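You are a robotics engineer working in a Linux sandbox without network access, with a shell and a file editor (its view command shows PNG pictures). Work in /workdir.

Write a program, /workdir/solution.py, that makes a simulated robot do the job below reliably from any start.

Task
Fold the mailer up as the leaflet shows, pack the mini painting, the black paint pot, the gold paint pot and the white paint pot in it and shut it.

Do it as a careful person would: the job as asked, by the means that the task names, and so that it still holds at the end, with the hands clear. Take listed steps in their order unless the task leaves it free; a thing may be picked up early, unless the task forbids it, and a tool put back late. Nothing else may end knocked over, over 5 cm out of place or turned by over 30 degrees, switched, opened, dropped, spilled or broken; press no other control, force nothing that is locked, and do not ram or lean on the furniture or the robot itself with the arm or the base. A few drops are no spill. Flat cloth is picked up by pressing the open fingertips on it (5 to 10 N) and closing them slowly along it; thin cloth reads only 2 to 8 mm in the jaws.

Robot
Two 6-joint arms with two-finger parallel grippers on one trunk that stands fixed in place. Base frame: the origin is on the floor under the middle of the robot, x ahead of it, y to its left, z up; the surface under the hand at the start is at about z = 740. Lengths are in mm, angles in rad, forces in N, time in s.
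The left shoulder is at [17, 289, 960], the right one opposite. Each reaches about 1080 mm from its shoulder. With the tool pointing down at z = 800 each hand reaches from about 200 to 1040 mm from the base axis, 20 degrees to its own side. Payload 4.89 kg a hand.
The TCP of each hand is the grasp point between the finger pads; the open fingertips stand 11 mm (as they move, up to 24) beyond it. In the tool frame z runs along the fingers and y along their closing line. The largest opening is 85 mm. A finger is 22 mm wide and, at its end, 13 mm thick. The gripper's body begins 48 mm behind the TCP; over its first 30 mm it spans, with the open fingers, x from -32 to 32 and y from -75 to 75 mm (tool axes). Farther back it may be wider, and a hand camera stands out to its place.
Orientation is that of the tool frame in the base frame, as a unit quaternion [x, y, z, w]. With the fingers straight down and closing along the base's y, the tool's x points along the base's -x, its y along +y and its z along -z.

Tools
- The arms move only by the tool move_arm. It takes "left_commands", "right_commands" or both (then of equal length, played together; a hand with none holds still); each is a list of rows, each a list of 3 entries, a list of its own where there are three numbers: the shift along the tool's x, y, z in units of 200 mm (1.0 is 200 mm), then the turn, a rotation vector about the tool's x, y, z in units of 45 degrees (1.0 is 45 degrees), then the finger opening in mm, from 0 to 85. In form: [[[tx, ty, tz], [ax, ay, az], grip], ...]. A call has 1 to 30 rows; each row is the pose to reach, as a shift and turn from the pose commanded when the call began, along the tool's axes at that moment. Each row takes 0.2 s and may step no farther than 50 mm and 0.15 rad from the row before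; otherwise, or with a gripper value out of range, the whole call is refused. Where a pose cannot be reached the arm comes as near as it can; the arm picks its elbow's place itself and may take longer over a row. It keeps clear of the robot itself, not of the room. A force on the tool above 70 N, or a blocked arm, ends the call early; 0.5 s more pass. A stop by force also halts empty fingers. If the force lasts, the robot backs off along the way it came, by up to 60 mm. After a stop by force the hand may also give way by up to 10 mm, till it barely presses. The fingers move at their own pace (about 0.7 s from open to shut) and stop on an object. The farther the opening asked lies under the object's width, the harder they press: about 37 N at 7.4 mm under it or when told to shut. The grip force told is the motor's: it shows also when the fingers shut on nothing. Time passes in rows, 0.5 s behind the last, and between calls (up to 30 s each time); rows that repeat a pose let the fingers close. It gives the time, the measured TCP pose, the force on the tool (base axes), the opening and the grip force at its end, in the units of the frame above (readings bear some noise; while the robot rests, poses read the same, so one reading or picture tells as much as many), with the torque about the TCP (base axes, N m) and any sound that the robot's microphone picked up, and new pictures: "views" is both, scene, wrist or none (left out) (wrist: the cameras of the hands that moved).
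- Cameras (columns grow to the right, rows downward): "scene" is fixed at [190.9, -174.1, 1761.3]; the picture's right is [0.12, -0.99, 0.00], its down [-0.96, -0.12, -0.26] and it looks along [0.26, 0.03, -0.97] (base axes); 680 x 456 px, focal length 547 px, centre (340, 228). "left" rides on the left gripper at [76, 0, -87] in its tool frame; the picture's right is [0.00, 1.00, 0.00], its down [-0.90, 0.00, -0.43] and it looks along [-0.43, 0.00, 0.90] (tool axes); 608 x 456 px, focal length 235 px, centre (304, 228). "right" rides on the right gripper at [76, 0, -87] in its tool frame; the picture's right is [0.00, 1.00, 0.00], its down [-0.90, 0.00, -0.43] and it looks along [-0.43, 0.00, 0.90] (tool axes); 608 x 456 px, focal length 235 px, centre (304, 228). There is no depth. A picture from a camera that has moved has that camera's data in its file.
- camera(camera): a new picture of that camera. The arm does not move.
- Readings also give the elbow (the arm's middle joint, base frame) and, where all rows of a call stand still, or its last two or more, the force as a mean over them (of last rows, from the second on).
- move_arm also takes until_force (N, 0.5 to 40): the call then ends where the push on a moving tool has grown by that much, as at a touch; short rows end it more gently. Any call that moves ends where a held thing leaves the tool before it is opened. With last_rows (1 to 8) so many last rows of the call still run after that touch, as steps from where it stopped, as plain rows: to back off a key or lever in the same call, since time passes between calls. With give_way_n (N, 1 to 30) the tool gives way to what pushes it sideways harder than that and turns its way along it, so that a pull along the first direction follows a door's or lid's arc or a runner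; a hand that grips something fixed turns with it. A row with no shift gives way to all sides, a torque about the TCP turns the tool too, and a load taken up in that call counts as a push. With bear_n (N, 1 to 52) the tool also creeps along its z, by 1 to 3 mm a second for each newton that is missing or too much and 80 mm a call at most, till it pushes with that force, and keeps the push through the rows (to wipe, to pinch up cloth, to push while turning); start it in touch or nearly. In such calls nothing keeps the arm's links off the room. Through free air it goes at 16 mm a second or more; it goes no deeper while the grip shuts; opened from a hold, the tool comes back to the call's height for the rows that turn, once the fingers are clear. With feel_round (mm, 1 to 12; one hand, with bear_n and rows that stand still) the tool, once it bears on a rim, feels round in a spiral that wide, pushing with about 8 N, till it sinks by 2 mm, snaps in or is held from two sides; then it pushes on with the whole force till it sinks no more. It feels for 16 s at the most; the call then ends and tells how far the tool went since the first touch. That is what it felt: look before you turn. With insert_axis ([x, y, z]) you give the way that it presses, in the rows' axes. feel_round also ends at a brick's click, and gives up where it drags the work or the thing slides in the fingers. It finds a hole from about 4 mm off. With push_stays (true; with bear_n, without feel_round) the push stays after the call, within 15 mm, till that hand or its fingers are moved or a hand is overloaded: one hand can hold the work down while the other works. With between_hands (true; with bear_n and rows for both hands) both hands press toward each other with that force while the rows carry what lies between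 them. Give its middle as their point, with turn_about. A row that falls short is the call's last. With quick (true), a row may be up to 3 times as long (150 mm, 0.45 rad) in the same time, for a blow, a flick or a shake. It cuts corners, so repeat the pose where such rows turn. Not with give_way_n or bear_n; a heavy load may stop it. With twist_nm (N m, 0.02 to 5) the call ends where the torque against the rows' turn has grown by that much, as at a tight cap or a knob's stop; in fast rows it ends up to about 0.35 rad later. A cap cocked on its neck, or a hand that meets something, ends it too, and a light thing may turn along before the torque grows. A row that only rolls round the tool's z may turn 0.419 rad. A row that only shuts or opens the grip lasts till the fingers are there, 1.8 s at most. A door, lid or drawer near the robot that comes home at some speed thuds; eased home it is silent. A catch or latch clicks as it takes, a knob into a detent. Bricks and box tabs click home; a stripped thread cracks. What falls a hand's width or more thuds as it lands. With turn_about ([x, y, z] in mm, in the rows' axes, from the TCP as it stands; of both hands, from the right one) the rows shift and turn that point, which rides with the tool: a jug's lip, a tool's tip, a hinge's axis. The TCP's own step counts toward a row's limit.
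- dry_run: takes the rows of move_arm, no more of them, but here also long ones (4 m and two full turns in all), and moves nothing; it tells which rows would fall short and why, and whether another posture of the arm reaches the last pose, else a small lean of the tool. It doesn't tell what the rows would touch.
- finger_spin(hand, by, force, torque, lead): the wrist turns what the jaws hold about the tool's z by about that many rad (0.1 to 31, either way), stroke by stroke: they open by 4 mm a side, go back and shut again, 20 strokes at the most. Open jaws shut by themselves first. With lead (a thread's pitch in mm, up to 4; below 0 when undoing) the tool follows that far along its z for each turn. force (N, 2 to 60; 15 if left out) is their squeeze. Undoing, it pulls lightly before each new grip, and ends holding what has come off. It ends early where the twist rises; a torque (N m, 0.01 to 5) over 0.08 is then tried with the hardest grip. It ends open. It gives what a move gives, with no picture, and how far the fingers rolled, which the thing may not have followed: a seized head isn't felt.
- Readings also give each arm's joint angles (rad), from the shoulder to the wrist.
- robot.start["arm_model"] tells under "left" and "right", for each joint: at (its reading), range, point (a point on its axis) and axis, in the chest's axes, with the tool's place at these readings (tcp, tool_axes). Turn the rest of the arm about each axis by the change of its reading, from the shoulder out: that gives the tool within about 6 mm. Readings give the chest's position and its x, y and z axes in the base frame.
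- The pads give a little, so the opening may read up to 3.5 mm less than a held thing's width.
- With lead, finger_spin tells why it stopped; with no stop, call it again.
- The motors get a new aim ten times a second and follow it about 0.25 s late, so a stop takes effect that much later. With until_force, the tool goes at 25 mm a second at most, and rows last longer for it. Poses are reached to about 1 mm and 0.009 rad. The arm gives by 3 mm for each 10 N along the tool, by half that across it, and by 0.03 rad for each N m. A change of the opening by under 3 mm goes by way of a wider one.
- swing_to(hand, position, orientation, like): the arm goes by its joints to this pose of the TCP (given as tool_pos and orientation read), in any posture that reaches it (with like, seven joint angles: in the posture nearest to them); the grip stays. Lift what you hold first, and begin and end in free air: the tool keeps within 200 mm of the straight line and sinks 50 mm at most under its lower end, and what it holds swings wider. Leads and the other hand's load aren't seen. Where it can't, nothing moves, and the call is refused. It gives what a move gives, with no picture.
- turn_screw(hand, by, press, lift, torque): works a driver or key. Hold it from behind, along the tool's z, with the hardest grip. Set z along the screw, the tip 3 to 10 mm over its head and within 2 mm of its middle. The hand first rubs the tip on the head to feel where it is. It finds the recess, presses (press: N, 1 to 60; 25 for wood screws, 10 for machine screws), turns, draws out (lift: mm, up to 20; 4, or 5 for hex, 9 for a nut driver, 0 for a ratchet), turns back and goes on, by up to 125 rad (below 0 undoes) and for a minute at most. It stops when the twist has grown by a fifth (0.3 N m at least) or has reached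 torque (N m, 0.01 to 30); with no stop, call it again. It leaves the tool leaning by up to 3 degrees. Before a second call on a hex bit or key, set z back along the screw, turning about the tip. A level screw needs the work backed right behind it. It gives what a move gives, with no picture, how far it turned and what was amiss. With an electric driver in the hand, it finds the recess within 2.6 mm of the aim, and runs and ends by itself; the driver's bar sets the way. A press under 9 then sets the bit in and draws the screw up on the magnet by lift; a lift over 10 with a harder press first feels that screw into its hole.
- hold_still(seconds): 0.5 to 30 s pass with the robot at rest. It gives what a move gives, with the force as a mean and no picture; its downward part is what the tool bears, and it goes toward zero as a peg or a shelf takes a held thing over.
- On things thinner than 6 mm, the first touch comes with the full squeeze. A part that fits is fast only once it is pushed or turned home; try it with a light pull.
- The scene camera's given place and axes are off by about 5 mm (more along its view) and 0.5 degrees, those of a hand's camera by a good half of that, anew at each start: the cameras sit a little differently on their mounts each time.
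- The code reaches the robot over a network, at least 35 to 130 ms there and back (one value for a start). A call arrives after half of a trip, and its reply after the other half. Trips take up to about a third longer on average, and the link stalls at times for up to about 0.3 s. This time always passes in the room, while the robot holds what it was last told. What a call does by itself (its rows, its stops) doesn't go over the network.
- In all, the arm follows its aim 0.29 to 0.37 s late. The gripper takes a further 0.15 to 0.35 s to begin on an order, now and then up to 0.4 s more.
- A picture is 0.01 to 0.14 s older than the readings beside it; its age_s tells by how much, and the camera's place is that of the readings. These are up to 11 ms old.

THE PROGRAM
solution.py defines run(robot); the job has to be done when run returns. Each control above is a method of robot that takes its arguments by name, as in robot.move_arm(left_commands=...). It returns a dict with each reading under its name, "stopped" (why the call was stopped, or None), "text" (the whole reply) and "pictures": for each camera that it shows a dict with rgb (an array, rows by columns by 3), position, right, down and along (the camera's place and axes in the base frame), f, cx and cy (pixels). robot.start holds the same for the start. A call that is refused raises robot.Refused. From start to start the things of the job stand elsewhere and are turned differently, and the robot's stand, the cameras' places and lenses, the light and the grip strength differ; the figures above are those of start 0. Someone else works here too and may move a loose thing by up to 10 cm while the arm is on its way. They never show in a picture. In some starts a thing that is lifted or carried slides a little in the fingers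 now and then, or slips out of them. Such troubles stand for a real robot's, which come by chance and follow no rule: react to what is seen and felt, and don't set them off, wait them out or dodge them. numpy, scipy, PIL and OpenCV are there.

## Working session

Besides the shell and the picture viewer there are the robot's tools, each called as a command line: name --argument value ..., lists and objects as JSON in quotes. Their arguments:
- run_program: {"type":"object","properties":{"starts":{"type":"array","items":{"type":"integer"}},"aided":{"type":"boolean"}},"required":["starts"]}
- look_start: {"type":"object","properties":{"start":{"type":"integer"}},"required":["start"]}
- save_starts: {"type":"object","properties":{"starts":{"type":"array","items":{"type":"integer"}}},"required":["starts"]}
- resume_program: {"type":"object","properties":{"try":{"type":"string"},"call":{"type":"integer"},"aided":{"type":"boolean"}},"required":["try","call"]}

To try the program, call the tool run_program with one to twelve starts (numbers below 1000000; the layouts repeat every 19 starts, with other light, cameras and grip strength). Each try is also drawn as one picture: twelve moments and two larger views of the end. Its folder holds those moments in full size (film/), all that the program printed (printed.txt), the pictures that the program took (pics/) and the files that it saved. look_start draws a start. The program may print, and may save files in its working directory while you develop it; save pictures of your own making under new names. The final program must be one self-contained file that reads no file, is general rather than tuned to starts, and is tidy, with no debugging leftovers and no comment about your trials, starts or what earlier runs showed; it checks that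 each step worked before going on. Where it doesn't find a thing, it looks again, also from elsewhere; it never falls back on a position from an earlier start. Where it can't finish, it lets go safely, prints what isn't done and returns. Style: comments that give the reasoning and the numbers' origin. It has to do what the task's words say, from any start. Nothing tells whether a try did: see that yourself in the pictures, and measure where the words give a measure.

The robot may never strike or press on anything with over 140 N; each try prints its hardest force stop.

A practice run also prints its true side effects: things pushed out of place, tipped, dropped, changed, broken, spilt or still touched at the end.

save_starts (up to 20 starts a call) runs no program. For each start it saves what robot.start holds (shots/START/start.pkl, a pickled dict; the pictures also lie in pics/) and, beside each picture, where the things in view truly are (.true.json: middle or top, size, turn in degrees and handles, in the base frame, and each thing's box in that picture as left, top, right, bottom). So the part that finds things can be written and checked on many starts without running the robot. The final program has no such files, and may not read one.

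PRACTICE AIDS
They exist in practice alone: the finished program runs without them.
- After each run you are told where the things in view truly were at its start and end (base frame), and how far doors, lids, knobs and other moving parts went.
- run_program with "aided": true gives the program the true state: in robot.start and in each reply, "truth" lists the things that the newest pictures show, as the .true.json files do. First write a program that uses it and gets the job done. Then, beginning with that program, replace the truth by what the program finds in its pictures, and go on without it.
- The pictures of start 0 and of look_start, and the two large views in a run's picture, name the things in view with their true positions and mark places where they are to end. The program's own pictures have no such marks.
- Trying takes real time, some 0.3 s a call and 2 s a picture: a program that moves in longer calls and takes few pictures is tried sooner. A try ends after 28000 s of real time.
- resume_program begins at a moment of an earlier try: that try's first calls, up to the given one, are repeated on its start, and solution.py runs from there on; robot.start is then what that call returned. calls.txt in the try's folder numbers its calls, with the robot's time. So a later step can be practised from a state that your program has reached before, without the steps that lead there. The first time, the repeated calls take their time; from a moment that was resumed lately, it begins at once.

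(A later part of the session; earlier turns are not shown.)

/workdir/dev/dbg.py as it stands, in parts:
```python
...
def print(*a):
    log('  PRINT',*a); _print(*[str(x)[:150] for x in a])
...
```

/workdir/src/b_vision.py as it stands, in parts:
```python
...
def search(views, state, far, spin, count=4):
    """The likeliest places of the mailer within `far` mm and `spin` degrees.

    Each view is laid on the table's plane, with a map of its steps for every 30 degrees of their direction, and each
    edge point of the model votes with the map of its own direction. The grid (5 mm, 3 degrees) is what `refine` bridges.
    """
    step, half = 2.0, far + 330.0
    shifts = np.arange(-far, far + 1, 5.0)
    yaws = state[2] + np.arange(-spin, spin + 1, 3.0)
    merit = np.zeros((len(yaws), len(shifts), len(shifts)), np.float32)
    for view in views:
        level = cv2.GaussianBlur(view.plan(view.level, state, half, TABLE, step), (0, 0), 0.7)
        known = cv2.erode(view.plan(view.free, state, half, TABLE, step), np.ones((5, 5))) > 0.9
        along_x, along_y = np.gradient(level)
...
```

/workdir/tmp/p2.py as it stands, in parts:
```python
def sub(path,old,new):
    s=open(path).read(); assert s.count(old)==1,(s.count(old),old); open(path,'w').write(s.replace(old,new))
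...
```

```bash
cd /workdir && cat src/d_fold.py
```

```text
# ----------------------------------------------------------------------------------------------------------------------
# Folding the tray. Folded card springs back: a crease keeps about 0.6 of its bend, and a little more the longer it is
# held. So a wall that is to stand alone is bent to 150 degrees, and an ear to 170, and held for some seconds.

def holder(x, y, toward, lean, grip=0.0):
    """The pose, leaning over its camera, whose fingertips' lowest edge just touches the card at x, y."""
    return tips_at([x, y, CARD], aim(toward, lean), grip, spot=(PAD_HALF_WIDTH, 0.0))


class Crease:
    """Poses of the shut fingers outside a crease at `hinge`, whose panel points to the heading `out`."""

    def __init__(self, hinge, out):
        self.hinge, self.out = np.array([*hinge, 0.0]), out

    def __call__(self, u, z, lean=0.0):
        """Their inner tip edge is u from the crease and z above the table."""
        point = self.hinge + u * heading(self.out) + z * UP
        return tips_at(point, aim(self.out, lean), spot=(-PAD_HALF_WIDTH, 0.0))

    def behind(self, angle, r, lean=0.0):
        """That edge is on the panel's outside, r from the crease, with the panel at `angle`."""
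        return self(r * cos(angle) + MID * sin(angle), MID + r * sin(angle) - MID * cos(angle), lean)

    def rising(self, length, lean=0.0):
        """The poses that push a panel upright by its free edge, which rides 11 above their tips."""
        return [self((length - 4) * cos(a) + MID * sin(a), max(3.0, length * sin(a) - 11),
                     lean * np.clip((a - 20) / 45, 0, 1)) for a in range(14, 87, 6)]


class Folding(Handling):
    def lift_edge(self, hand, at, length, push=17.0):
        """Lifts a panel that lies flat: no finger gets under it, but pressed against its cut edge one carries it up.

        The push has to be firm for friction to beat the crease, and under half the holding hand's pressure, or the
        sheet slides. The arm gives by about 1 mm for 2 N. Bent to 43 degrees, the panel stays up by 20.
        """
        r = u = length - push / 2.0
        self.go(hand, at(length + 8, -MID), step=8, rest=1)
        for _ in range(4):
            self.go(hand, at(u, -MID), step=5, rest=2)
            force = self.force(hand) @ heading(at.out)
            if abs(force - push) < push / 5:
                break
            u = np.clip(u - np.clip((push - force) / 2.2, -4, 4), r - 7, r + 7)
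        shift = u - r
        arc = [at(shift + r * cos(a), (r + 2) * sin(a)) for a in (3, 6, 10, 14, 19, 24, 30, 36, 43)]
        self.go(hand, *arc, step=length / 7)
        self.go(hand, at(shift + length * 0.98, length * 0.35), at(shift + length + 3, max(3.0, length * 0.25 - 11)),
                step=15)

    def raise_front(self):
        """The front wall comes first, where the mailer lies: it is the handle by which the mailer is moved."""
        touch, at = holder(-30, 26, np.clip(90 - self.box.yaw, 90, 180), 33), Crease((28, -WALL_Y), -90)
        self.arrive(100, left=touch.raised(15), right=at(WALL_H + 8, 15))
        self.press("left", touch, 40, (0, -7))
        if self.folds["front"] < 12:
            self.lift_edge("right", at, WALL_H)
        # A far wall is reached with the hand leaning back.
        lean = next((a for a in (0, 8, 16) if overreach("right", self.box.place(at.behind(151, 42, a)))[0] < 0), 24)
        bend = [at.behind(a, 42, lean) for a in np.linspace(90, 151, 8)]
        self.go("right", *at.rising(WALL_H, lean), *bend, step=9, rest=3)
        self.arms.wait(8)
        back = [at.behind(a, 42, lean) for a in (135, 118, 100)]
        self.go("right", *back, at(22, 45, lean), at(25, 90, lean), step=20)
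        self.go("left", touch.raised(20), touch.shifted(20 * UP - 110 * touch.axes[:, 2]))
        self.folds["front"] = 83

    def raise_flap(self):
        """Bends the flap half way, as a handle: the back wall has no free edge but that beyond the lid and the flap."""
        touch, at = holder(0, 135, -90, 33, 85), Crease((0, FLAP_Y), 90)
        self.arrive(100, right=touch.raised(15), left=at(FLAP_LEN + 8, 15))
        self.press("right", touch, 38, (0, 7))
        if self.folds["flap"] < 12:
            self.lift_edge("left", at, FLAP_LEN)
        self.go("left", *at.rising(FLAP_LEN), at.behind(90, 35), at.behind(100, 35), step=9, rest=2)
        self.go("left", at(56, 35), step=25)
        self.go("right", touch.raised(20), touch.shifted(20 * UP - 90 * touch.axes[:, 2]))
        self.folds["flap"] = 48

    def raise_back(self):
        """Lifts the lid by the flap, gets under it, and slides down to the back wall so that only its crease is bent.

        The holding hand is on a side panel, out of the way of the lid as it swings over the floor.
        """
        touch, at, reach = holder(-143, -15, 190, 24), Crease((-55, WALL_Y), 90), FLAP_Y - WALL_Y
        self.arrive(100, right=touch.raised(15), left=at(reach + 50, 18, 15))
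        self.press("right", touch, 30)

        def on_flap(a):
            return at((reach + 2) * cos(a) - 17 * sin(a), MID + (reach + 2) * sin(a) + 17 * cos(a), 15)

        def behind(a):
            return at.behind(a, np.interp(a, [75, 115], [135, 44]), np.interp(a, [100, 140], [33, 10]))
        if self.folds["back"] < 15:
            self.go("left", on_flap(0), step=10, rest=2)
            self.go("left", *[on_flap(a) for a in range(5, 61, 5)], step=15, rest=2)
            self.go("left", *[on_flap(a) for a in (50, 40, 30)], at(reach + 15, 85, 25), at(reach + 10, 25, 33),
                    step=30)
        under = [at(reach * cos(a) - 10, MID + reach * sin(a) - 17, 33) for a in range(15, 61, 9)]
        self.go("left", *under, behind(67), behind(75), step=25, rest=2)
        self.go("left", *[behind(a) for a in np.linspace(81, 155, 11)], step=18, rest=3)
        self.arms.wait(8)
        self.go("left", *[at.behind(a, 44, lean) for a, lean in ((135, 15), (120, 22), (105, 28))],
                at(25, 45, 33), at(100, 80, 20), step=25)
        self.go("right", touch.shifted([-10, 0, 30]), touch.shifted([-20, -100, 100]))
        # Laid over onto the side panels, the back ears get bent backward a little.
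        self.folds.update({"back": 87, "lid": 3, ("back ear", 1): -8, ("back ear", -1): -8})

    def tuck_ear(self, side, end):
        """Sweeps an ear (`end`: 1 back, -1 front) round its upright crease with the side of the shut fingers.

        The hand leans away from the lid and its wing, and from the hand that holds the front wall.
        """
        hand = HAND_OF[side]

        def at(angle, off=0.0):
            along, out = heading(mirror(side, -end * angle)), heading(mirror(side, end * (90 - angle)))
            if end > 0:
                axes = aim(mirror(side, -np.clip(angle, 0, 90)), np.interp(angle, [40, 120], [35, 22]))
                radius, height = np.interp(angle, [40, 80], [41, 35]), 13
            else:
                cant, lean = np.interp(angle, [95, 155], [29, 5]), np.interp(angle, [95, 155], [3, 9])
                axes, radius, height = turn([0, side, 0], cant) @ aim(-90, lean), 35, 25
            half = PAD_HALF_WIDTH * abs(axes[:, 0] @ out) + PAD_THICKNESS * abs(axes[:, 1] @ out)
            return tips_at([side * EAR_X, end * WALL_Y, height] + radius * along + (MID + half + off) * out, axes)
        self.bring(90, **{hand: at(-25, 8).shifted([side * 40, 0, 0])})
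        self.go(hand, at(-25, 8), *[at(a) for a in range(-20, 171, 10)], step=15, rest=3)
        self.arms.wait(5)
        self.go(hand, *[at(a) for a in (150, 135, 120, 105, 90)], at(85, 12), step=20)

    def tuck_ears(self, side):
        self.steady(-side)
        for end, ear in ((1, ("back ear", side)), (-1, ("front ear", side))):
            if self.folds[ear] < 80:
                self.tuck_ear(side, end)
                self.folds[ear] = 98

    def square_back(self, side):
        """Pushes the lid, by its wing, a little past upright: a back wall that leans out would hold its ear high."""
        hand = HAND_OF[side]

        def at(x, y):
            return tips_at([side * x, y, 110], aim(mirror(side, 0), 8))
        self.bring(110, **{hand: at(190, 110)})
        self.go(hand, at(108, 110))
        self.go(hand, at(108, WALL_Y + PAD_THICKNESS - 2), step=12, rest=2)
        self.go(hand, at(108, 85), at(190, 85))
        self.folds["back"] = 88

    def lift_side(self, side):
        """The holding hand tips the mailer until the side panel's edge is 38 up; the other gets under and raises it."""
        hand, other = HAND_OF[side], HAND_OF[-side]
        self.steady(-side)
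        if self.folds["inner", -side] > 60:
            pivot = SIDE_X + MID
        else:
            pivot = SIDE_X + SIDE_LEN
            self.square_back(side)
        at, hold = Crease((side * SIDE_X, -20), mirror(side, 0)), self.pose_of(other)
        tilt = np.degrees(np.arcsin(38 / (pivot + SIDE_X + SIDE_LEN)))
        self.bring(90, **{hand: at(SIDE_LEN + 15, 15, 33)})
        self.go(other, hold.swung(np.array([-side * pivot, 0, 0]), [0, -side, 0], tilt), step=8, rest=1)
        self.go(hand, at(SIDE_LEN - 14, 15, 33), step=15, rest=1)
        under = [at(SIDE_LEN * cos(a) - 10, MID + SIDE_LEN * sin(a) - 17, 33) for a in range(19, 61, 7)]
        self.move({other: [hold], hand: under[:1]}, step=6)
        upright = [at.behind(a, 100, lean) for a, lean in ((66, 33), (78, 22), (90, 10))]
        self.go(hand, *under[1:], *upright, step=15, rest=3)
        self.go(hand, at.behind(70, 100, 20), at(SIDE_LEN, 85, 20))
        self.folds.update({("outer", side): 42, ("top", side): 1, ("inner", side): 1})

    def roll_in(self, side):
        """The inner finger pushes the side panel upright, over the ears and down; then both fingers pinch the wall."""
        hand = HAND_OF[side]
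        self.steady(-side)
        if self.folds["inner", -side] < 60:
            # The inner wall fits between the front and back walls only when they are upright.
            self.go(HAND_OF[-side], self.on_front(-side, 89))

        def pusher(x, z, y=-14.0, gap=43.0):
            """The pose with the inner finger's back at x and its tip at z."""
            return tips_at([side * x, y, z], aim(-90, 12), gap, spot=(0, side * (PAD_THICKNESS + gap / 2)))
        up = [pusher(SIDE_X + SIDE_LEN * cos(a) + MID, SIDE_LEN * sin(a) - 14) for a in range(34, 91, 8)]
        over = [pusher(EAR_X + 44 * cos(a) + 3 * sin(a), 57 + 44 * sin(a) - 2 * cos(a)) for a in range(100, 181, 10)]
        self.bring(140, **{hand: pusher(SIDE_X + SIDE_LEN + 5, 50)})
        self.go(hand, *up, step=18)
        self.go(hand, *over, step=12)
        self.go(hand, pusher(43, 38, -8), pusher(43, 19, -3), step=8, rest=1)
        # The outer finger stays on the outer wall while the inner one closes in.
        for gap, z in ((32, 16), (21, 16), (14, 14), (9, 12)):
            self.go(hand, pusher(SIDE_X + MID + 1 - gap - PAD_THICKNESS, z, -3, gap), rest=1)
        self.go(hand, self.on_side(side), rest=2)
        self.holds.add(hand)
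        if not 7 < self.arms.gap(hand) < 12:
            self.folds.update({(name, side): 54 for name in ("outer", "top", "inner")})
            raise Trouble("the inner wall did not come down beside the outer one")
        self.folds.update({"front": 89, "back": 85})
        self.folds.update({(name, side): 90 for name in ("front ear", "back ear", "outer", "top", "inner")})

    def seat_tabs(self):
        """Presses on both side walls, until each tab has been heard to click into its slot; else pinches them anew."""
        on = {HAND_OF[side]: tips_at([side * 86, -5, TOP], aim(-90, 8), spot=(PAD_HALF_WIDTH, 0.0)) for side in (1, -1)}
        for again in range(TRIES):
            for side in (1, -1) if again else ():
                self.steady(side)
            for hand in sorted(self.holds, reverse=True):
                self.let_go(hand)
            self.arrive(100, **{hand: pose.raised(12) for hand, pose in on.items()})
            # 8 mm of the arm's give is about 16 N.
            self.move({hand: [pose.raised(-8)] for hand, pose in on.items()}, step=6, rest=5)
            self.move({hand: [pose.raised(30)] for hand, pose in on.items()})
            if self.arms.clicks >= 2:
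                return
        print("The tabs were not heard to click.")

    def fold_tray(self):
        """The least angles lie about 10 degrees under those to which the creases spring back."""
        self.repeat("the front wall does not stand", self.raise_front, {"front": 72})
        self.repeat("the mailer does not slide", partial(self.carry, self.flat_place, keep_hold=False))
        self.repeat("the tuck flap does not bend", self.raise_flap, {"flap": 32})
        self.repeat("the back wall does not stand", self.raise_back, {"back": 78})
        self.repeat("the mailer does not slide", partial(self.carry, self.work_place, keep_hold=True))
        for side in (1, -1):
            self.repeat("the ears do not stay in", partial(self.tuck_ears, side),
                        {("back ear", side): 80, ("front ear", side): 80})
        for side in (-1, 1):
            self.repeat("a side wall does not rise", partial(self.lift_side, side), {("outer", side): 28})
            self.repeat("an inner wall does not go down", partial(self.roll_in, side))
        self.repeat("the tabs do not lock", self.seat_tabs, {("outer", 1): 82, ("outer", -1): 82})
```

```bash
cd /workdir && cat src/e_pack.py src/f_shut.py
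```

```text
# ----------------------------------------------------------------------------------------------------------------------
# Packing. The tray is 165 x 100 inside and its walls are 58 high. The wings come down along the side walls and the flap
# along the front wall, so the goods keep within x = +-75 and behind y = -46.5. The painting (70 x 50) lies front left,
# one pot (40 across) beside it, and the other two stand in a row behind them.

BOARD = TABLE + 6
FLOOR = TABLE + CARD
FLAP_ROOM = -46.5
FINGER = 13.0

# A berth: the hand's lean, the grip's depth, the way along the floor from where the good goes down to where it is let
# go, the x to which it is then pushed, and the hand's cant. At the walls' height the finger links stand 27 outside the
# pads, so a good is let go near the middle or with the links canted off the wall. The back row lies under the flap
# and takes more lean.
Berth = namedtuple("Berth", "lean depth way end cant")
PAINTING_BERTH = Berth(6, 10, [(-8, -17)], -32, 0)
POT_BERTHS = (Berth(22, 12, [(18, 25), (18, 28.5), (-20, 28.5)], -42, 0),
              Berth(22, 12, [(20, 24), (20, 28)], None, 0),
              Berth(6, 9, [(38, -19)], None, 9))


def reach_in(x, y, z, lean, grip=0.0, gap=None, cant=0.0):
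    """The fingertips at x, y, z in the mailer. Higher up the hand leans 11 degrees more, to pass the flap."""
    return tips_at([x, y, z], turn([0, -1, 0], cant) @ aim(-90, lean + np.interp(z, [18, 33], [0, 11])), grip, gap)


def way_out(grip=0.0):
    """Out over the front wall, and on to where the gripper's body (75 to each side) can turn clear of the flap."""
    return [reach_in(10, -25, 85, 6, grip), reach_in(10, -78, 100, 6, grip)]


def held(good, x, y, z, grip=0.0):
    """The hand's pose with the middle of the good's foot at x, y, z in the mailer."""
    berth = good.berth
    rise = good.height - berth.depth + good.width / 2 * sin(berth.cant)
    return reach_in(x, y, z + rise, berth.lean, grip, good.width, berth.cant)


class Packing(Folding):
    def __init__(self, robot):
        super().__init__(robot)
        self.goods = make_goods()

    def inside(self, frame):
        return frame is not None and bool(np.all(np.abs(self.box.local(frame.origin)[:2]) < (80, 48)))

    def lying(self, good):
        """A good's x and y in the mailer's frame."""
        return self.box.local(good.frame.origin)[:2]

    def spot(self, good, views, near, far):
        """Where the pictures show a good within `far` mm of the frame `near`, on whatever it stands on; or None."""
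        found = good.find(views, near, far)
        if found is None:
            return None
        frame, view = found
        ground = FLOOR if self.inside(frame) else BOARD if good.on_board(view, frame) else TABLE
        if abs(ground - frame.origin[2]) > 0.1:
            found = good.find([view], Frame([*frame.origin[:2], ground], 0), 14)
        return found and found[0]

    def overlook(self, goods):
        """Looks for goods from high up. A drawing on the leaflet can pass for one, but not from two sides alike."""
        sightings = {good: {} for good in goods}
        for good in goods:
            good.frame = None
        for x, y, camera in ((130, -130, 180), (150, -190, 240), (170, 40, 210), (260, -120, 150)):
            self.fly(HIGH, right=tips_at([self.edge + x, y, TABLE + HIGH], aim(camera), 85))
            for view, good in product(self.views("scene", "right"), goods):
                frame = good.frame or self.spot(good, [view], Frame([self.edge + 250, -50, BOARD], 0), 400)
                if frame is not None:
                    seen = sightings[good]
                    seen[tuple(view.eye.round(-1))] = frame
                    # 15 mm is what the scene camera's 5 mm and 0.5 degrees come to on the table.
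                    if sum(frame.offset(other)[0] < 15 for other in seen.values()) > 1:
                        good.frame = frame
            if all(good.frame for good in goods):
                return

    def close_up(self, good):
        """Looks for a good from near by, within 130 mm of where it was: it may have been moved by 100."""
        for camera in (180, 240):
            self.fly(110, right=tips_at(good.frame.origin + 20 * heading(camera) + 170 * UP, aim(camera), 85))
            frame = self.spot(good, self.views("right"), good.frame, 130)
            if frame is not None:
                good.frame = frame
                return True
        return False

    def look_in(self, good):
        """Tells whether a good lies in the mailer. The hand stays before the flap or above it, its camera looks in."""
        for x, y, z, camera in ((-20, -78, 100, 35), (66, -75, 100, 165), (60, -35, CLEAR, 180)):
            self.bring(z, right=tips_at([x, y, z], aim(camera), 85))
            views = self.views(*HANDS)
            self.see(views)
            frame = self.spot(good, views[1:], Frame(self.box.world([0, 0, CARD]), 0), 66)
            if self.inside(frame):
                good.frame = frame
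                return True
        return False

    def stand_off(self):
        """Takes the right hand past the wing, which still stands out to x = 125."""
        self.bring(100, right=tips_at([200, -78, 130], aim(-90), 85))

    def hunt(self, good):
        """Looks for a good where it was last, in the mailer, and then all over the table. Tells whether it is seen."""
        last = good.frame
        if last is not None and not self.inside(last) and self.close_up(good) or self.look_in(good):
            return True
        self.overlook([good])
        if good.frame is not None and not self.inside(good.frame):
            return self.close_up(good)
        good.frame = good.frame or last
        return False

    def grasp_heading(self, good):
        """The camera's side for a grasp. Round a pot it is the one that leaves the fingers the most room."""
        if not good.round:
            return 180 + wrap(good.frame.yaw - 180, 180)
        others = [other.frame.origin for other in self.goods if other is not good and other.frame is not None]
        # The tray counts as a block of pots, whose middles lie 20 inside its outline.
        others += [self.box.world([x, y, 0]) for x, y in product(range(-72, 73, 24), range(-33, 34, 22))]

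        def merit(camera):
            fingers = good.frame.origin + np.outer([40, -40], heading(camera + 90))
            # The wrist leans over the camera; within 290 of the arm's base the arm would fold into itself.
            wrist = np.linalg.norm((good.frame.origin + 110 * heading(camera) - ARM_BASES["right"])[:2])
            return cdist(fingers, others).min(initial=60) - abs(camera - 180) / 20 + min(0, wrist - 290)
        return max(range(120, 271 if self.box.offset(good.frame)[0] < 200 else 241, 15), key=merit)

    def pick(self, good):
        """Grips a good. On the table it gets a last look from just above, and the way down ends at the first touch."""
        arms, berth = self.arms, good.berth
        if self.inside(good.frame):
            poses = [held(good, *self.lying(good), z, good.width + 10) for z in (31, 20, CARD)]
            self.go("right", *way_out(good.width + 10)[::-1], poses[0], rest=2)
            down = [self.box.place(pose) for pose in poses[1:]]
        else:
            grasp = tips_at(good.frame.origin + (good.height - berth.depth) * UP,
                            aim(self.grasp_heading(good), berth.lean), min(85, good.width + 18), good.width)
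            self.fly(110, right=grasp.raised(55))
            frame = self.spot(good, self.views("right"), good.frame, 10)
            if frame is None or frame.offset(good.frame)[0] > 7:
                raise Trouble(f"the {good.name} has moved")
            down = [grasp.raised(22), grasp]
        if arms.go("right", *down, step=5, until_force=8):
            raise Trouble(f"the fingers landed on something beside the {good.name}")
        arms.grip("right", 0)
        # The opening may read 3.5 under the width.
        if abs(arms.gap("right") - good.width) > 4:
            raise Trouble(f"the {good.name} is not in the fingers")

    def put_in(self, good):
        """Carries a good low, so that a slip does it no harm, and sets it on the mailer's floor by touch."""
        carry, way = partial(self.go, "right", carrying=True), good.berth.way
        x, y = way[0]
        if self.inside(good.frame):
            carry(*[held(good, *self.lying(good), z) for z in (8, 20, 31)], step=12)
        else:
            # 32 up clears the other goods (23 high); a foot at 72 clears the wall, with the 11 degrees of lean.
            carry(self.pose_of("right").raised(32), held(good, 190, -10, 40), step=30, rest=1)
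            if not self.see(self.views(*HANDS)):
                raise Trouble("the mailer is not to be seen")
            carry(held(good, 170, -10, 72), held(good, x, min(y, 0), 72), step=30)
        carry(held(good, x, y, 31), step=14, rest=1)
        carry(held(good, x, y, 20), held(good, x, y, CARD + 1.2), step=5, until_force=8)
        # A good that has slid in the fingers lands early by less than the grip's depth; on another good, by more.
        height = self.pose_of("right").at[2] - held(good, x, y, 0).at[2]
        if height > 12:
            raise Trouble(f"the {good.name} does not reach the mailer's floor")
        carry(*[held(good, *point, height) for point in way], step=6, rest=1)
        self.arms.grip("right", good.width + 4)
        self.go("right", *[held(good, *way[-1], z, good.width + 4) for z in (8, 20, 31)], step=12)
        self.go("right", *way_out(good.width + 4))

    def transfer(self, good):
        arms = self.arms
        self.pick(good)
        try:
            self.put_in(good)
            good.frame = Frame(self.box.world([*good.berth.way[-1], CARD]), 0)
        except Trouble:
            # What is still in the fingers is lowered until it stands; what has slipped lies about under the hand.
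            pose = arms.sent["right"]
            good.frame = Frame([*pose.tip[:2], BOARD], 0)
            if pose.grip == 0 and arms.gap("right") > 30:
                arms.go("right", pose.raised(TABLE + 8 - pose.tip[2]), step=10, until_force=6)
            raise

    def nudge(self, good):
        """Pushes a good to the left along the mailer's floor, with shut fingers that come down 5 beside it."""
        x, y = self.lying(good)

        def at(x, z):
            return reach_in(x + good.width / 2 + FINGER, np.clip(y, -25, 29), z, good.berth.lean)
        self.go("right", *way_out()[::-1], at(x + 5, 38), rest=2)
        if self.go("right", at(x + 5, 30), at(x + 5, 12), step=6, until_force=8):
            raise Trouble(f"there is no room for the fingers beside the {good.name}")
        self.go("right", at(good.berth.end, 12), step=10, rest=1)
        self.go("right", at(good.berth.end + 5, 14), at(good.berth.end + 5, 38), *way_out())

    def next_step(self, good):
        """What brings a good nearer to its berth; None if it is there, or where the hand has no room to move it."""
        if not self.inside(good.frame):
            return self.transfer
        (x, y), berth = self.lying(good), good.berth
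        front = y + good.outline(good.frame.yaw - self.box.yaw)[0][:, 1].min()
        in_row = abs(y - berth.way[-1][1]) < 8 and front > FLAP_ROOM
        # The links need 27 beside the pads: that leaves 82 - 27 for a nudge's fingers, and 52 for a good's edge.
        if in_row and berth.end is not None and berth.end + 4.5 < x < 55 - 5 - FINGER - good.width / 2:
            return self.nudge
        if in_row and abs(x - (berth.end or berth.way[-1][0])) < 8:
            return None
        return self.transfer if abs(x) + good.width / 2 < 52 else None

    def pack(self, good):
        """Looks where a good is and brings it a step on, until it is seen in its berth or will not get nearer."""
        looks_inside = 0
        for _ in range(3 * TRIES):
            self.fly(CLEAR, left=self.lookout("left", 220))
            if not self.hunt(good):
                if not self.inside(good.frame):
                    raise Trouble(f"the {good.name} is not to be seen")
                print(f"The {good.name} went into the mailer and is nowhere else, but does not show there.")
                return
            step = self.next_step(good)
            looks_inside += self.inside(good.frame)
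            if step is None or looks_inside > TRIES:
                self.stand_off()
                return
            if not self.attempt(partial(step, good)):
                self.look()
        raise Trouble(f"the {good.name} is not packed")

    def pack_all(self):
        painting, *pots = self.goods
        self.overlook(self.goods)
        painting.berth = PAINTING_BERTH
        self.pack(painting)
        free = list(POT_BERTHS)
        for pot in pots:
            pot.berth = free[0]
            self.pack(pot)
            # A pot that has slipped into another berth keeps that one.
            pot.berth = min(free, key=lambda berth: np.linalg.norm(self.lying(pot) - berth.way[-1]))
            free.remove(pot.berth)
        for good in self.goods[:-1]:
            if not self.look_in(good):
                self.pack(good)
        self.stand_off()
        self.look()


# ----------------------------------------------------------------------------------------------------------------------
# Shutting. The lid's angle counts from upright (0) to shut (90).

LID_LEN = FLAP_Y - LID_Y
# The lid's crease rolls as it is folded, so the lid lies this much deeper than a sharp hinge would put it.
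SINK = 3.5
HINGE_Z = MID + LID_Y - WALL_Y
# Beyond this angle the flap is behind the front wall and holds the lid down.
TUCKED = 76


def on_lid(angle, s, lean, gap):
    """The rear finger's edge on the lid's outside, s from the flap's crease."""
    def way(deg):
        return np.array([0.0, -sin(deg), cos(deg)])
    point = [-10.0, WALL_Y, HINGE_Z] + (LID_LEN - s) * way(angle) + (MID - SINK) * way(angle - 90)
    return tips_at(point, aim(180, lean, -90), gap, spot=(0.0, gap / 2))


def astride(angle, flap, s, gap=56.0):
    """The front finger's edge on the flap, s from its crease, and the rear finger's on the lid."""
    along, under = s * cos(flap) + MID * sin(flap), s * sin(flap) - MID * cos(flap) + MID - SINK
    slant = np.degrees(np.arcsin(under / gap))
    return on_lid(angle, gap * cos(slant) - along, angle + slant - 90, gap)


class Shutting(Packing):
    def fold_wing(self, side):
        """One finger draws the wing round to the lid's inside, and the other backs the lid for a pinch to 160."""
        hand, other = HAND_OF[side], HAND_OF[-side]

        def at(x, y, gap=46.0):
            """The front finger's inner edge at x, y from the wing's crease, at the height where the wing is widest."""
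            point = [side * (WING_X + x), WALL_Y + y, 112]
            return tips_at(point, aim(mirror(side, 0), 50), gap, spot=(0.0, side * gap / 2))
        # The other hand holds the front wall, above the goods, and comes in from the side, under the flap.
        grasp = tips_at([side * 10, -WALL_Y, 34], aim(mirror(-side, 0), 15), 26, gap=CARD)
        above = grasp.shifted(-40 * grasp.axes[:, 2])
        way_in = [above.shifted([-side * 190, -45, 20]), above.shifted([0, -25, 5]), above]
        self.arrive(110, **{other: way_in[0], hand: at(110, -40)})
        self.go(other, *way_in[1:], rest=1)
        self.go(other, grasp, step=20, rest=1)
        self.arms.grip(other, 0)
        if abs(self.arms.gap(other) - CARD) > 1.8:
            raise Trouble("the front wall is not in the fingers")
        self.go(hand, at(110, 40), at(36, 40), rest=1)
        self.go(hand, at(36, 18), at(38, 5), at(38, -8), at(34, -20), at(22, -27), at(10, -29), step=10)
        self.go(hand, at(-3, -33), at(-13, -31), step=8, rest=1)
        self.go(hand, at(-22, -24, 34), at(-28, -17, 22), at(-30, -13, 18), step=6, rest=3)
        self.arms.wait(5)
        self.go(hand, at(-15, -31), at(0, -36), at(110, -40), step=25)
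        self.arms.grip(other, 24)
        self.go(other, *way_in[::-1], step=30)
        self.folds.update({("wing", side): 92, "back": 90, "lid": -1, "flap": 42})

    def tuck_flap(self):
        """The left hand, astride the flap's crease, brings the lid down with the flap bent in behind the front wall.

        At 52 degrees the flap's edge is just above the wall, and bent to 118 it is well inside. From there the front
        finger slides up to the crease as the flap goes in. The right hand holds the tray down by its side wall.
        """
        touch = tips_at([SIDE_X + MID, -12, TOP + MID], aim(0, 25), 50, spot=(-3.0, 0.0))
        self.arrive(130, right=touch.shifted([60, 0, 20]))
        self.go("right", touch.raised(15), rest=1)
        self.press("right", touch, 25, (-4, 0))
        first, *sweep = [on_lid(a, 17, -20 - a / 10, 85) for a in np.linspace(min(44, self.folds["lid"] - 7), 52, 10)]
        self.bring(205, left=first.shifted([0, 6, 0]))
        self.go("left", *sweep, step=12, rest=1)
        self.go("left", on_lid(52, 18, -24, 56), step=6, rest=2)
        for flap in (40, 55, 70, 85, 100, 110, 118):
            self.go("left", astride(52, flap, 38), step=6, rest=1)
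        for angle, flap, s in ((58, 116, 36), (64, 113, 32), (70, 109, 26), (76, 104, 17), (82, 100, 8)):
            self.go("left", astride(angle, flap, s), step=5, rest=1)
        self.go("left", on_lid(84, 57, -3, 68), on_lid(85, 57, -8, 85), step=6, rest=2)
        self.go("left", on_lid(91, 57, -10, 85), step=4, rest=4)
        self.go("left", self.pose_of("left").raised(12), step=4)
        self.go("left", self.pose_of("left").raised(80), step=20)
        self.go("right", touch.raised(40))
        # The flap shows only if the lid has sprung up again, and then it has sprung back too.
        self.folds.update({"lid": 90, "back": 90, "flap": 60})

    def press_home(self):
        """Presses lightly on the lid near its front edge, and feels that it lies level with the walls."""
        touch = tips_at([0, -26, TOP], aim(180))
        self.arrive(100, left=touch.raised(22))
        self.go("left", touch.raised(-6), step=3, until_force=10)
        self.arms.wait(3)
        height = self.pose_of("left").tip[2]
        self.go("left", self.pose_of("left").raised(12), step=4)
        if height > TOP + 5:
            raise Trouble("something is in the lid's way")

    def shut(self):
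        if self.folds["lid"] < TUCKED:
            self.tuck_flap()
            self.look(["lid"])
        if self.folds["lid"] < TUCKED:
            raise Trouble("the flap did not go in")
        self.press_home()

    def close(self):
        for side in (1, -1):
            self.repeat("a wing does not stay in", partial(self.fold_wing, side), {("wing", side): 80})
        self.repeat("the lid does not stay shut", self.shut, {"lid": 86})


def run(robot):
    job = Shutting(robot)
    stages = [("find the mailer", job.survey), ("measure it", job.calibrate), ("fold its tray", job.fold_tray),
              ("pack the goods", job.pack_all), ("shut it", job.close)]
    for index, (_, stage) in enumerate(stages):
        try:
            stage()
        except (Trouble, robot.Refused) as trouble:
            job.withdraw()
            print(f"Not done: {', '.join(name for name, _ in stages[index:])} ({trouble}).")
            return
    print("The mailer is folded, packed and shut.")
```

```bash
cd /workdir && cat dev/dbg.py dev/s2.py; sed -n 170,195p old/src1/d_fold.py
```

```text
# ---- development helpers
import os, json, time, sys, pickle
np.set_printoptions(precision=1, suppress=True, linewidth=200)
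_log=open('log.txt','w')
def log(*a,**k):
    _log.write(' '.join(str(x) for x in a)+'\n'); _log.flush()
_print=print
def print(*a):
    log('  PRINT',*a); _print(*[str(x)[:150] for x in a])
SHORT={'front wall':'F','back wall':'B','lid':'Lid','tuck flap':'T','left front ear':'lfe','right front ear':'rfe','left back ear':'lbe','right back ear':'rbe','left outer wall':'lo','left wall top':'lt','left inner wall':'li','right outer wall':'ro','right wall top':'rt','right inner wall':'ri','left lid wing':'lw','right lid wing':'rw'}
KEY={'front wall':'front','back wall':'back','lid':'lid','tuck flap':'flap'}
for _s,_n in ((1,'right'),(-1,'left')):
    for _a,_b in (('front ear','front ear'),('back ear','back ear'),('outer wall','outer'),('wall top','top'),('inner wall','inner'),('lid wing','wing')): KEY[_n+' '+_a]=(_b,_s)
START=int(os.getcwd().split('start')[-1]) if 'start' in os.getcwd() else -1
class Spy:
    def __init__(s,r):
        s.r=r; s.start=r.start; s.Refused=r.Refused; s.n=0; s.T={t['name']:t for t in r.start.get('truth',[])}; s.clock=r.start['clock']; s.job=None; s.last={}; s.shots=0; s.seen={}
    def __getattr__(s,k):
        f=getattr(s.r,k)
        def g(*a,**kw):
            rep=f(*a,**kw); s.n+=1; s.clock=rep.get('clock',s.clock)
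            if 'truth' in rep: s.T={t['name']:t for t in rep['truth']}; s.seen.update(s.T)
            if rep.get('stopped'): log('   STOP',s.n,rep['stopped'][:100])
            for l in rep.get('text','').splitlines():
                if 'sound' in l or 'heard' in l or 'click' in l: log('   SOUND',s.n,l)
            return rep
        return g
def true_frame(T):
    m=T['mailer']; yaws=[m['yaw']]
    for k,d in (('front wall',180),('back wall',0),('left outer wall',90),('right outer wall',-90),('lid',0),('tuck flap',0)):
        if 'mailer '+k in T:
            a=T['mailer '+k]['axis']; yaws.append(m['yaw']+wrap(np.degrees(np.arctan2(a[1],a[0]))-d-m['yaw'])); break
    return Frame([m['centre'][0],m['centre'][1],740.],np.mean(yaws))
def changed(spy):
    """true angles and place that changed since they were last logged"""
    T=spy.T; now={v:T['mailer '+k]['now'] for k,v in SHORT.items() if 'mailer '+k in T}; out=[]
        if abs(v-spy.last.get(k,0))>1.6: out.append(f"{k}={v:.0f}"); spy.last[k]=v
    for n,t in T.items():
        if n=='mailer' or 'paint' in n:
            p=np.array([*t['centre'],t['yaw'],t['tilt']])
            if np.abs(p-spy.last.get(n,1e3)).max()>1.1:
                spy.last[n]=p; q=p[:3] if n=='mailer' or spy.job.box is None else (true_frame(T) if 'mailer' in T else spy.job.box).local(p[:3])
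                out.append(f"{n[:4]}@{q.round().astype(int)}{t['yaw']:.0f}t{t['tilt']}")
    return ' '.join(out)
def caller():
    f=sys._getframe(2)
    while f.f_code.co_name in ('go','move','bring','fly','grip','_move','<dictcomp>','<genexpr>','<listcomp>','see','_see'): f=f.f_back
    return f"{f.f_code.co_name}:{f.f_lineno}"
_arms_move=Arms.move
def _move(self,ways,*a,**k):
    try: return _arms_move(self,ways,*a,**k)
    finally:
        spy=self.robot; X=spy.job.box or Frame([0,0,740],0); s=f"{spy.clock:.0f}s #{spy.n} {caller()} {changed(spy)}"
        for h in HANDS:
            F=X.axes.T@self.force(h); p=self.measured(h)
            if h in ways: s+=f" | {h[0]}{X.local(p.tip).round().astype(int)} g{self.gap(h):.1f}"+(f" F{F.round().astype(int)}" if np.abs(F).max()>1.6 else '')
        log(s)
Arms.move=_move
_settle0=Arms.settle
def _settle(self,h):
    was=h in self.adrift; e=self.measured(h).at-self.sent[h].at; _settle0(self,h)
    if was: log('   PIN',h,e,self.measured(h).at-self.sent[h].at,'REFUSED' if h in self.adrift else '')
    elif np.linalg.norm(e)>5.5: log('   OFF',h,e)
Arms.settle=_settle
_views0=Handling.views
def _views(self,*cams):
    spy=self.robot; spy.seen={}; V=_views0(self,*cams); spy.T=dict(spy.seen); spy.shots+=1; pics={}
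    for v in V:
        p=dict(v.picture); p['png']=cv2.imencode('.png',np.asarray(p.pop('rgb'))[...,::-1])[1]; pics[v.camera]=p
    f=sys._getframe(1)
    pickle.dump(dict(tag=f.f_code.co_name+'<'+f.f_back.f_code.co_name,pics=pics,truth=spy.T,folds=dict(self.folds),box=self.box and (self.box.origin,self.box.yaw),mounts=dict(self.mounts),
                     hands={h:(self.arms.measured(h).at,self.arms.measured(h).axes,self.arms.gap(h)) for h in HANDS}),open(f'shot{spy.shots:03d}.pkl','wb'))
    return V
Handling.views=_views
FALLBACK=False
_fit0=fit; _shares=[]
def fit(*a,**k):
    r=_fit0(*a,**k); _shares.append(round(float(r[1]),2)); return r
def compare(self,tag,ok,unsure=()):
    spy=self.robot; T=spy.T; s=f"  SEE {spy.shots} {tag} {ok} {_shares}"; _shares.clear()
    s+=' '+' '.join(f"{SHORT[k]}~{self.folds[v]:.0f}" for k,v in KEY.items() if v in unsure)
    if 'mailer' in T:
        X=true_frame(T); s+=f" err{(self.box.origin-X.origin)[:2]} {wrap(self.box.yaw-X.yaw):.1f}"; d,a=self.box.offset(X); bad=d>4.5 or a>2.5
        if bad and FALLBACK and ok: self.box=X
        for k,v in KEY.items():
            if 'mailer '+k in T:
                t=T['mailer '+k]['now']; e=abs(t-self.folds[v])
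                if e>(5 if v in unsure else 9): s+=f" {SHORT[k]}:{self.folds[v]:.0f}/{t:.0f}"
                if e>8 and v in unsure:
                    bad=True
                    if FALLBACK: self.folds[v]=t
        if bad: s+=' WRONG'
    else: s+=f" at{self.box.origin[:2]} {self.box.yaw:.1f}"
    log(s,changed(spy))
_see0=Handling.see
def _see(self,views,unsure=(),*a,**k):
    ok=_see0(self,views,unsure,*a,**k); compare(self,caller()+'<'+sys._getframe(2).f_code.co_name,ok,unsure); return ok
Handling.see=_see
_in0=Handling.in_place
def _in(self):
    ok=_in0(self); compare(self,'glance<'+sys._getframe(2).f_code.co_name,ok); return ok
Handling.in_place=_in
_cal0=Handling.calibrate
def _cal(self):
    log('  EDGE',self.edge,_shares); _cal0(self); compare(self,f"calibrated {[m.round(2).tolist() for m in self.mounts.values()]}",True)
Handling.calibrate=_cal
_spot0=Packing.spot
def _spot(self,good,views,near,far):
    f=_spot0(self,good,views,near,far); spy=self.robot; s=f"  SPOT {spy.shots} {good.name[:4]} {sys._getframe(1).f_code.co_name} "
    s+='none' if f is None else f"{self.box.local(f.origin)}"+('' if good.round else f" {wrap(f.yaw-self.box.yaw,180):.0f}")
    if good.name in spy.T and f is not None:
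        t=spy.T[good.name]; e=f.origin-[*t['centre'][:2],t['foot_top_z'][0]]; s+=f" err{e}"+('' if good.round else f" {wrap(f.yaw-t['yaw'],180):.0f}")
        if np.abs(e).max()>(16 if far>200 else 4.5): s+=' WRONG'
    log(s,changed(spy)); return f
Packing.spot=_spot
_init0=Shutting.__init__
def _init(self,robot):
    spy=Spy(robot); spy.job=self; _init0(self,spy)
Shutting.__init__=_init

        self.bring(90, **{hand: at(-25, 8).shifted(self.box.axes @ [side * 40, 0, 0])})
        arms.go(hand, at(-25, 8), *[at(a) for a in range(-20, 31, 10)], step=15)
        note(self, "ear 30", hand)
        arms.go(hand, *[at(a) for a in range(40, 171, 10)], step=15, rest=3)
        arms.wait(5)
        note(self, "ear held", hand)
        arms.go(hand, *[at(a) for a in (150, 135, 120, 105, 90)], at(85, 12), step=20)
        note(self, "ear free", hand)

    def square_back(self, side):
        arms, hand = self.arms, HAND_OF[side]
        at = lambda x, y: self.box.pose([side * x, y, 110], aim(mirror(side, 0), 8))
        arms.go(hand, arms.sent[hand].raised(50), at(190, 0), at(190, 110), at(108, 110))
        arms.go(hand, at(108, WALL_Y + PAD_THICKNESS - 2), step=12, rest=2)
        note(self, "squared", hand)
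        arms.go(hand, at(108, 85), at(190, 85))

    def roll_side(self, side, pivot):
        arms, hand, holder, out = self.arms, HAND_OF[side], HAND_OF[-side], mirror(side, 0)
        at, held = self.crease((side * SIDE_X, -20), out), arms.sent[holder]
        tilt = np.degrees(np.arcsin(38 / (pivot + SIDE_X + SIDE_LEN)))
        self.bring(90, **{hand: at(SIDE_LEN + 15, 15, 33)})
        arms.go(holder, held.swung(self.box.world([-side * pivot, 0, 0]), self.box.axes @ [0, -side, 0], tilt), step=8, rest=1)
        note(self, "tilted", holder)
        arms.go(hand, at(SIDE_LEN - 14, 15, 33), step=15, rest=1)
        under = [at(SIDE_LEN * cos(a) - 10, MID + SIDE_LEN * sin(a) - 17, 33) for a in range(19, 61, 7)]
```

```bash
cd /workdir && python3 - <<'E'
exec(open('/workdir/tmp/p2.py').read())
sub('src/b_vision.py','''    edge point of the model votes with the map of its own direction. The grid (5 mm, 3 degrees) is what `refine` bridges.
''','''    edge point of the model votes with the map of its own direction. `refine` bridges the grid of 5 mm and 3 degrees.
''')
E
awk 'length>120{print FILENAME": "FNR": "length}' src/*.py
cat > tmp/unused.py <<'E'
import ast,re,sys
src=''.join(open(f'/workdir/src/{f}').read() for f in ('a_motion.py','b_vision.py','c_handling.py','d_fold.py','e_pack.py','f_shut.py'))
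t=ast.parse(src)
loads={}
for n in ast.walk(t):
    if isinstance(n,ast.Name) and isinstance(n.ctx,ast.Load): loads[n.id]=loads.get(n.id,0)+1
    if isinstance(n,ast.Attribute) and isinstance(n.ctx,ast.Load): loads[n.attr]=loads.get(n.attr,0)+1
for n in ast.walk(t):
    names=[]
    if isinstance(n,(ast.FunctionDef,ast.ClassDef)): names=[n.name]
    if isinstance(n,ast.Name) and isinstance(n.ctx,ast.Store): names=[n.id]
    if isinstance(n,ast.Attribute) and isinstance(n.ctx,ast.Store): names=[n.attr]
    if isinstance(n,ast.alias): names=[n.asname or n.name]
    for x in names:
        if x not in loads and not x.startswith('_'): print('unused',x,getattr(n,'lineno',''))
for f in ast.walk(t):
    if isinstance(f,ast.FunctionDef):
        used={n.id for n in ast.walk(f) if isinstance(n,ast.Name) and isinstance(n.ctx,ast.Load)}
        st={n.id for n in ast.walk(f) if isinstance(n,ast.Name) and isinstance(n.ctx,ast.Store)}|{a.arg for a in f.args.args+f.args.kwonlyargs}
        for x in st-used-{'_','self'}: print('local unused',f.name,x)
E
python3 tmp/unused.py; ./mk.sh s2; cp -r src old/src5
```

```text
unused run 1564
17:18:04
```

run_program --starts '[100,101,102,103,104,105,106,107,108,109,110,111]' --aided true

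```text
start 100: the program ran to its end; ended at 783 s after 397 calls; force stops 0; side effects: none; picture: runs/050_start100/film.png
truly, at the start (base frame, mm): mailer middle [538.0, 280.0, 741.0], turned -94.0 degrees; mini painting middle [596.0, -216.0, 754.0], turned -137.0 degrees; mailer inside top [542.0, 280.0, 743.0], turned -94.0 degrees; black paint pot middle [633.0, -110.0, 758.0], turned -149.0 degrees; gold paint pot middle [682.0, -171.0, 758.0], turned -140.0 degrees; white paint pot middle [731.0, -232.0, 758.0], turned -131.0 degrees; mailer lid middle [694.0, 270.0, 741.0], turned to -0.0 degrees (shut 90.0, open 0.0); mailer left lid wing middle [701.0, 369.0, 741.0], turned to 0.0 degrees (shut 90.0, open 0.0); mailer tuck flap middle [767.0, 266.0, 741.0], turned to -0.0 degrees (shut 90.0, open 0.0); mailer back wall middle [617.0, 275.0, 741.0], turned to -0.0 degrees (shut 90.0, open 0.0); small goods board middle [644.0, -204.0, 743.0], turned -141.0 degrees; mailer left back ear middle [622.0, 385.0, 741.0], turned to 0.0 degrees (shut 90.0, open 0.0); mailer right lid wing middle [688.0, 171.0, 741.0], turned to 0.0 degrees (shut 90.0, open 0.0); mailer right back ear middle [608.0, 166.0, 741.0], turned to 0.0 degrees (shut 90.0, open 0.0); mailer left outer wall middle [545.0, 398.0, 741.0], turned to -0.0 degrees (shut 90.0, open 0.0); mailer leaflet middle [929.0, -99.0, 873.0], turned -88.0 degrees
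truly, at the end (base frame, mm): mailer left wall top middle [555.0, 426.0, 797.0], turned to 81.3 degrees (shut 90.0, open 0.0); mailer right wall top middle [556.0, 251.0, 797.0], turned to 81.3 degrees (shut 90.0, open 0.0); mailer left lid wing middle [556.0, 417.0, 774.0], turned to 91.7 degrees (shut 90.0, open 0.0); mailer right lid wing middle [557.0, 259.0, 774.0], turned to 91.8 degrees (shut 90.0, open 0.0); mailer left outer wall middle [555.0, 429.0, 769.0], turned to 89.6 degrees (shut 90.0, open 0.0); mailer left inner wall middle [555.0, 422.0, 771.0], turned to 97.9 degrees (shut 90.0, open 0.0); mailer right outer wall middle [556.0, 247.0, 769.0], turned to 89.6 degrees (shut 90.0, open 0.0); mailer right inner wall middle [556.0, 254.0, 771.0], turned to 97.9 degrees (shut 90.0, open 0.0); mailer lid middle [556.0, 338.0, 794.0], turned to 91.3 degrees (shut 90.0, open 0.0); mailer front wall middle [504.0, 338.0, 769.0], turned to 89.0 degrees (shut 90.0, open 0.0); mailer tuck flap middle [507.0, 338.0, 768.0], turned to 88.3 degrees (shut 90.0, open 0.0); mailer back wall middle [607.0, 338.0, 769.0], turned to 91.4 degrees (shut 90.0, open 0.0)
truly, parts that move: mailer lid turns from 90 (shut) to 0 (open) degrees: -0 at the start, -0.6 to 91.3 on the way, 91.3 at the end; mailer left lid wing turns from 90 (shut) to 0 (open) degrees: 0 at the start, 0 to 156.2 on the way, 91.7 at the end; mailer tuck flap turns from 90 (shut) to 0 (open) degrees: -0 at the start, -0 to 119.1 on the way, 88.3 at the end; mailer back wall turns from 90 (shut) to 0 (open) degrees: -0 at the start, -0.1 to 149.3 on the way, 91.4 at the end; mailer left back ear turns from 90 (shut) to 0 (open) degrees: 0 at the start, -32.3 to 165.2 on the way, 89.5 at the end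; mailer right lid wing turns from 90 (shut) to 0 (open) degrees: 0 at the start, 0 to 156.2 on the way, 91.8 at the end; mailer right back ear turns from 90 (shut) to 0 (open) degrees: 0 at the start, -14.3 to 165 on the way, 89.4 at the end; mailer left outer wall turns from 90 (shut) to 0 (open) degrees: -0 at the start, -0.2 to 90.7 on the way, 89.6 at the end
The mailer is folded, packed and shut.

start 101: the program ran to its end; ended at 796 s after 398 calls; force stops 0; side effects: none; picture: runs/050_start101/film.png
truly, at the start (base frame, mm): mailer middle [423.0, 220.0, 741.0], turned -60.0 degrees; mini painting middle [389.0, -158.0, 754.0], turned -162.0 degrees; mailer inside top [426.0, 222.0, 743.0], turned -60.0 degrees; black paint pot middle [468.0, -77.0, 758.0], turned -174.0 degrees; gold paint pot middle [486.0, -153.0, 758.0], turned -165.0 degrees; white paint pot middle [504.0, -229.0, 758.0], turned -156.0 degrees; mailer back wall middle [491.0, 260.0, 741.0], turned to -0.0 degrees (shut 90.0, open 0.0); mailer right back ear middle [545.0, 164.0, 741.0], turned to 0.0 degrees (shut 90.0, open 0.0); mailer lid middle [558.0, 298.0, 741.0], turned to -0.0 degrees (shut 90.0, open 0.0); mailer right lid wing middle [608.0, 212.0, 741.0], turned to 0.0 degrees (shut 90.0, open 0.0); mailer right outer wall middle [482.0, 117.0, 741.0], turned to -0.0 degrees (shut 90.0, open 0.0); mailer right wall top middle [497.0, 91.0, 741.0], turned to -0.0 degrees (shut 90.0, open 0.0); mailer right inner wall middle [512.0, 65.0, 741.0], turned to -0.0 degrees (shut 90.0, open 0.0); mailer tuck flap middle [622.0, 335.0, 741.0], turned to -0.0 degrees (shut 90.0, open 0.0); mailer left back ear middle [435.0, 354.0, 741.0], turned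 to 0.0 degrees (shut 90.0, open 0.0); mailer front wall middle [355.0, 181.0, 741.0], turned to 0.0 degrees (shut 90.0, open 0.0)
truly, at the end (base frame, mm): mailer right wall top middle [502.0, 247.0, 797.0], turned to 89.8 degrees (shut 90.0, open 0.0); mailer left wall top middle [506.0, 422.0, 797.0], turned to 84.1 degrees (shut 90.0, open 0.0); mailer right lid wing middle [503.0, 256.0, 774.0], turned to 92.2 degrees (shut 90.0, open 0.0); mailer left lid wing middle [506.0, 413.0, 774.0], turned to 92.0 degrees (shut 90.0, open 0.0); mailer right outer wall middle [502.0, 243.0, 769.0], turned to 89.5 degrees (shut 90.0, open 0.0); mailer left outer wall middle [506.0, 426.0, 769.0], turned to 89.5 degrees (shut 90.0, open 0.0); mailer left inner wall middle [506.0, 418.0, 771.0], turned to 95.1 degrees (shut 90.0, open 0.0); mailer right inner wall middle [502.0, 251.0, 770.0], turned to 89.5 degrees (shut 90.0, open 0.0); mailer lid middle [504.0, 334.0, 794.0], turned to 91.3 degrees (shut 90.0, open 0.0); mailer front wall middle [452.0, 336.0, 769.0], turned to 89.0 degrees (shut 90.0, open 0.0); mailer tuck flap middle [455.0, 335.0, 768.0], turned to 88.3 degrees (shut 90.0, open 0.0); mailer back wall middle [555.0, 333.0, 769.0], turned to 91.4 degrees (shut 90.0, open 0.0); mailer leaflet middle [753.0, -77.0, 873.0], turned -84.0 degrees; small goods board middle [438.0, -167.0, 743.0], turned -166.0 degrees
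truly, parts that move: mailer back wall turns from 90 (shut) to 0 (open) degrees: -0 at the start, -0.1 to 148.2 on the way, 91.4 at the end; mailer right back ear turns from 90 (shut) to 0 (open) degrees: 0 at the start, -12.3 to 163.1 on the way, 89.4 at the end; mailer lid turns from 90 (shut) to 0 (open) degrees: -0 at the start, -0.1 to 91.3 on the way, 91.3 at the end; mailer right lid wing turns from 90 (shut) to 0 (open) degrees: 0 at the start, 0 to 157.5 on the way, 92.2 at the end; mailer right outer wall turns from 90 (shut) to 0 (open) degrees: -0 at the start, -0 to 90.7 on the way, 89.5 at the end; mailer right wall top turns from 90 (shut) to 0 (open) degrees: -0 at the start, -0 to 98.1 on the way, 89.8 at the end; mailer right inner wall turns from 90 (shut) to 0 (open) degrees: -0 at the start, -0 to 103.7 on the way, 89.5 at the end; mailer tuck flap turns from 90 (shut) to 0 (open) degrees: -0 at the start, -0 to 118.3 on the way, 88.3 at the end
The mailer is folded, packed and shut.

start 102: the program ran to its end; ended at 794 s after 411 calls; force stops 0; side effects: none; picture: runs/050_start102/film.png
truly, at the start (base frame, mm): mailer middle [456.0, 247.0, 741.0], turned -58.0 degrees; mini painting middle [533.0, -238.0, 754.0], turned -27.0 degrees; mailer inside top [459.0, 249.0, 743.0], turned -58.0 degrees; black paint pot middle [421.0, -241.0, 758.0], turned -39.0 degrees; gold paint pot middle [461.0, -174.0, 758.0], turned -30.0 degrees; white paint pot middle [501.0, -107.0, 758.0], turned -21.0 degrees; mailer leaflet middle [780.0, -97.0, 873.0], turned -92.0 degrees; mailer lid middle [588.0, 331.0, 741.0], turned to -0.0 degrees (shut 90.0, open 0.0); mailer right lid wing middle [641.0, 247.0, 741.0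], turned to 0.0 degrees (shut 90.0, open 0.0); mailer back wall middle [522.0, 289.0, 741.0], turned to -0.0 degrees (shut 90.0, open 0.0); mailer tuck flap middle [650.0, 370.0, 741.0], turned to -0.0 degrees (shut 90.0, open 0.0); small goods board middle [505.0, -198.0, 743.0], turned -31.0 degrees; mailer right back ear middle [580.0, 196.0, 741.0], turned to 0.0 degrees (shut 90.0, open 0.0); mailer left lid wing middle [535.0, 415.0, 741.0], turned to 0.0 degrees (shut 90.0, open 0.0); mailer left back ear middle [462.0, 381.0, 741.0], turned to 0.0 degrees (shut 90.0, open 0.0); mailer right outer wall middle [519.0, 147.0, 741.0], turned to -0.0 degrees (shut 90.0, open 0.0)
truly, at the end (base frame, mm): mailer left wall top middle [503.0, 418.0, 797.0], turned to 82.9 degrees (shut 90.0, open 0.0); mailer right wall top middle [502.0, 242.0, 797.0], turned to 82.3 degrees (shut 90.0, open 0.0); mailer left lid wing middle [504.0, 409.0, 774.0], turned to 91.9 degrees (shut 90.0, open 0.0); mailer left outer wall middle [503.0, 421.0, 769.0], turned to 89.5 degrees (shut 90.0, open 0.0); mailer right lid wing middle [503.0, 251.0, 774.0], turned to 91.6 degrees (shut 90.0, open 0.0); mailer left inner wall middle [503.0, 414.0, 771.0], turned to 96.3 degrees (shut 90.0, open 0.0); mailer right outer wall middle [502.0, 239.0, 769.0], turned to 89.5 degrees (shut 90.0, open 0.0); mailer right inner wall middle [502.0, 246.0, 771.0], turned to 96.9 degrees (shut 90.0, open 0.0); mailer lid middle [503.0, 330.0, 794.0], turned to 91.3 degrees (shut 90.0, open 0.0); mailer front wall middle [451.0, 330.0, 769.0], turned to 89.0 degrees (shut 90.0, open 0.0); mailer tuck flap middle [454.0, 330.0, 768.0], turned to 88.3 degrees (shut 90.0, open 0.0); mailer back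 wall middle [553.0, 330.0, 769.0], turned to 91.4 degrees (shut 90.0, open 0.0); mailer leaflet middle [780.0, -97.0, 873.0], turned -92.0 degrees
truly, parts that move: mailer lid turns from 90 (shut) to 0 (open) degrees: -0 at the start, -0 to 91.3 on the way, 91.3 at the end; mailer right lid wing turns from 90 (shut) to 0 (open) degrees: 0 at the start, 0 to 155.9 on the way, 91.6 at the end; mailer back wall turns from 90 (shut) to 0 (open) degrees: -0 at the start, -0.1 to 149.9 on the way, 91.4 at the end; mailer tuck flap turns from 90 (shut) to 0 (open) degrees: -0 at the start, -0 to 116.6 on the way, 88.3 at the end; mailer right back ear turns from 90 (shut) to 0 (open) degrees: 0 at the start, -15.4 to 164.7 on the way, 89.7 at the end; mailer left lid wing turns from 90 (shut) to 0 (open) degrees: 0 at the start, 0 to 156.2 on the way, 91.9 at the end; mailer left back ear turns from 90 (shut) to 0 (open) degrees: 0 at the start, -34.9 to 166.9 on the way, 89.4 at the end; mailer right outer wall turns from 90 (shut) to 0 (open) degrees: -0 at the start, -0 to 90.7 on the way, 89.5 at the end
Setback: stopped in row 14 (right hand): the held thing left the tool; the commanded pose is now the measured one.
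The mailer is folded, packed and shut.

start 103: the program ran to its end; ended at 812 s after 391 calls; force stops 0; side effects: none; picture: runs/050_start103/film.png
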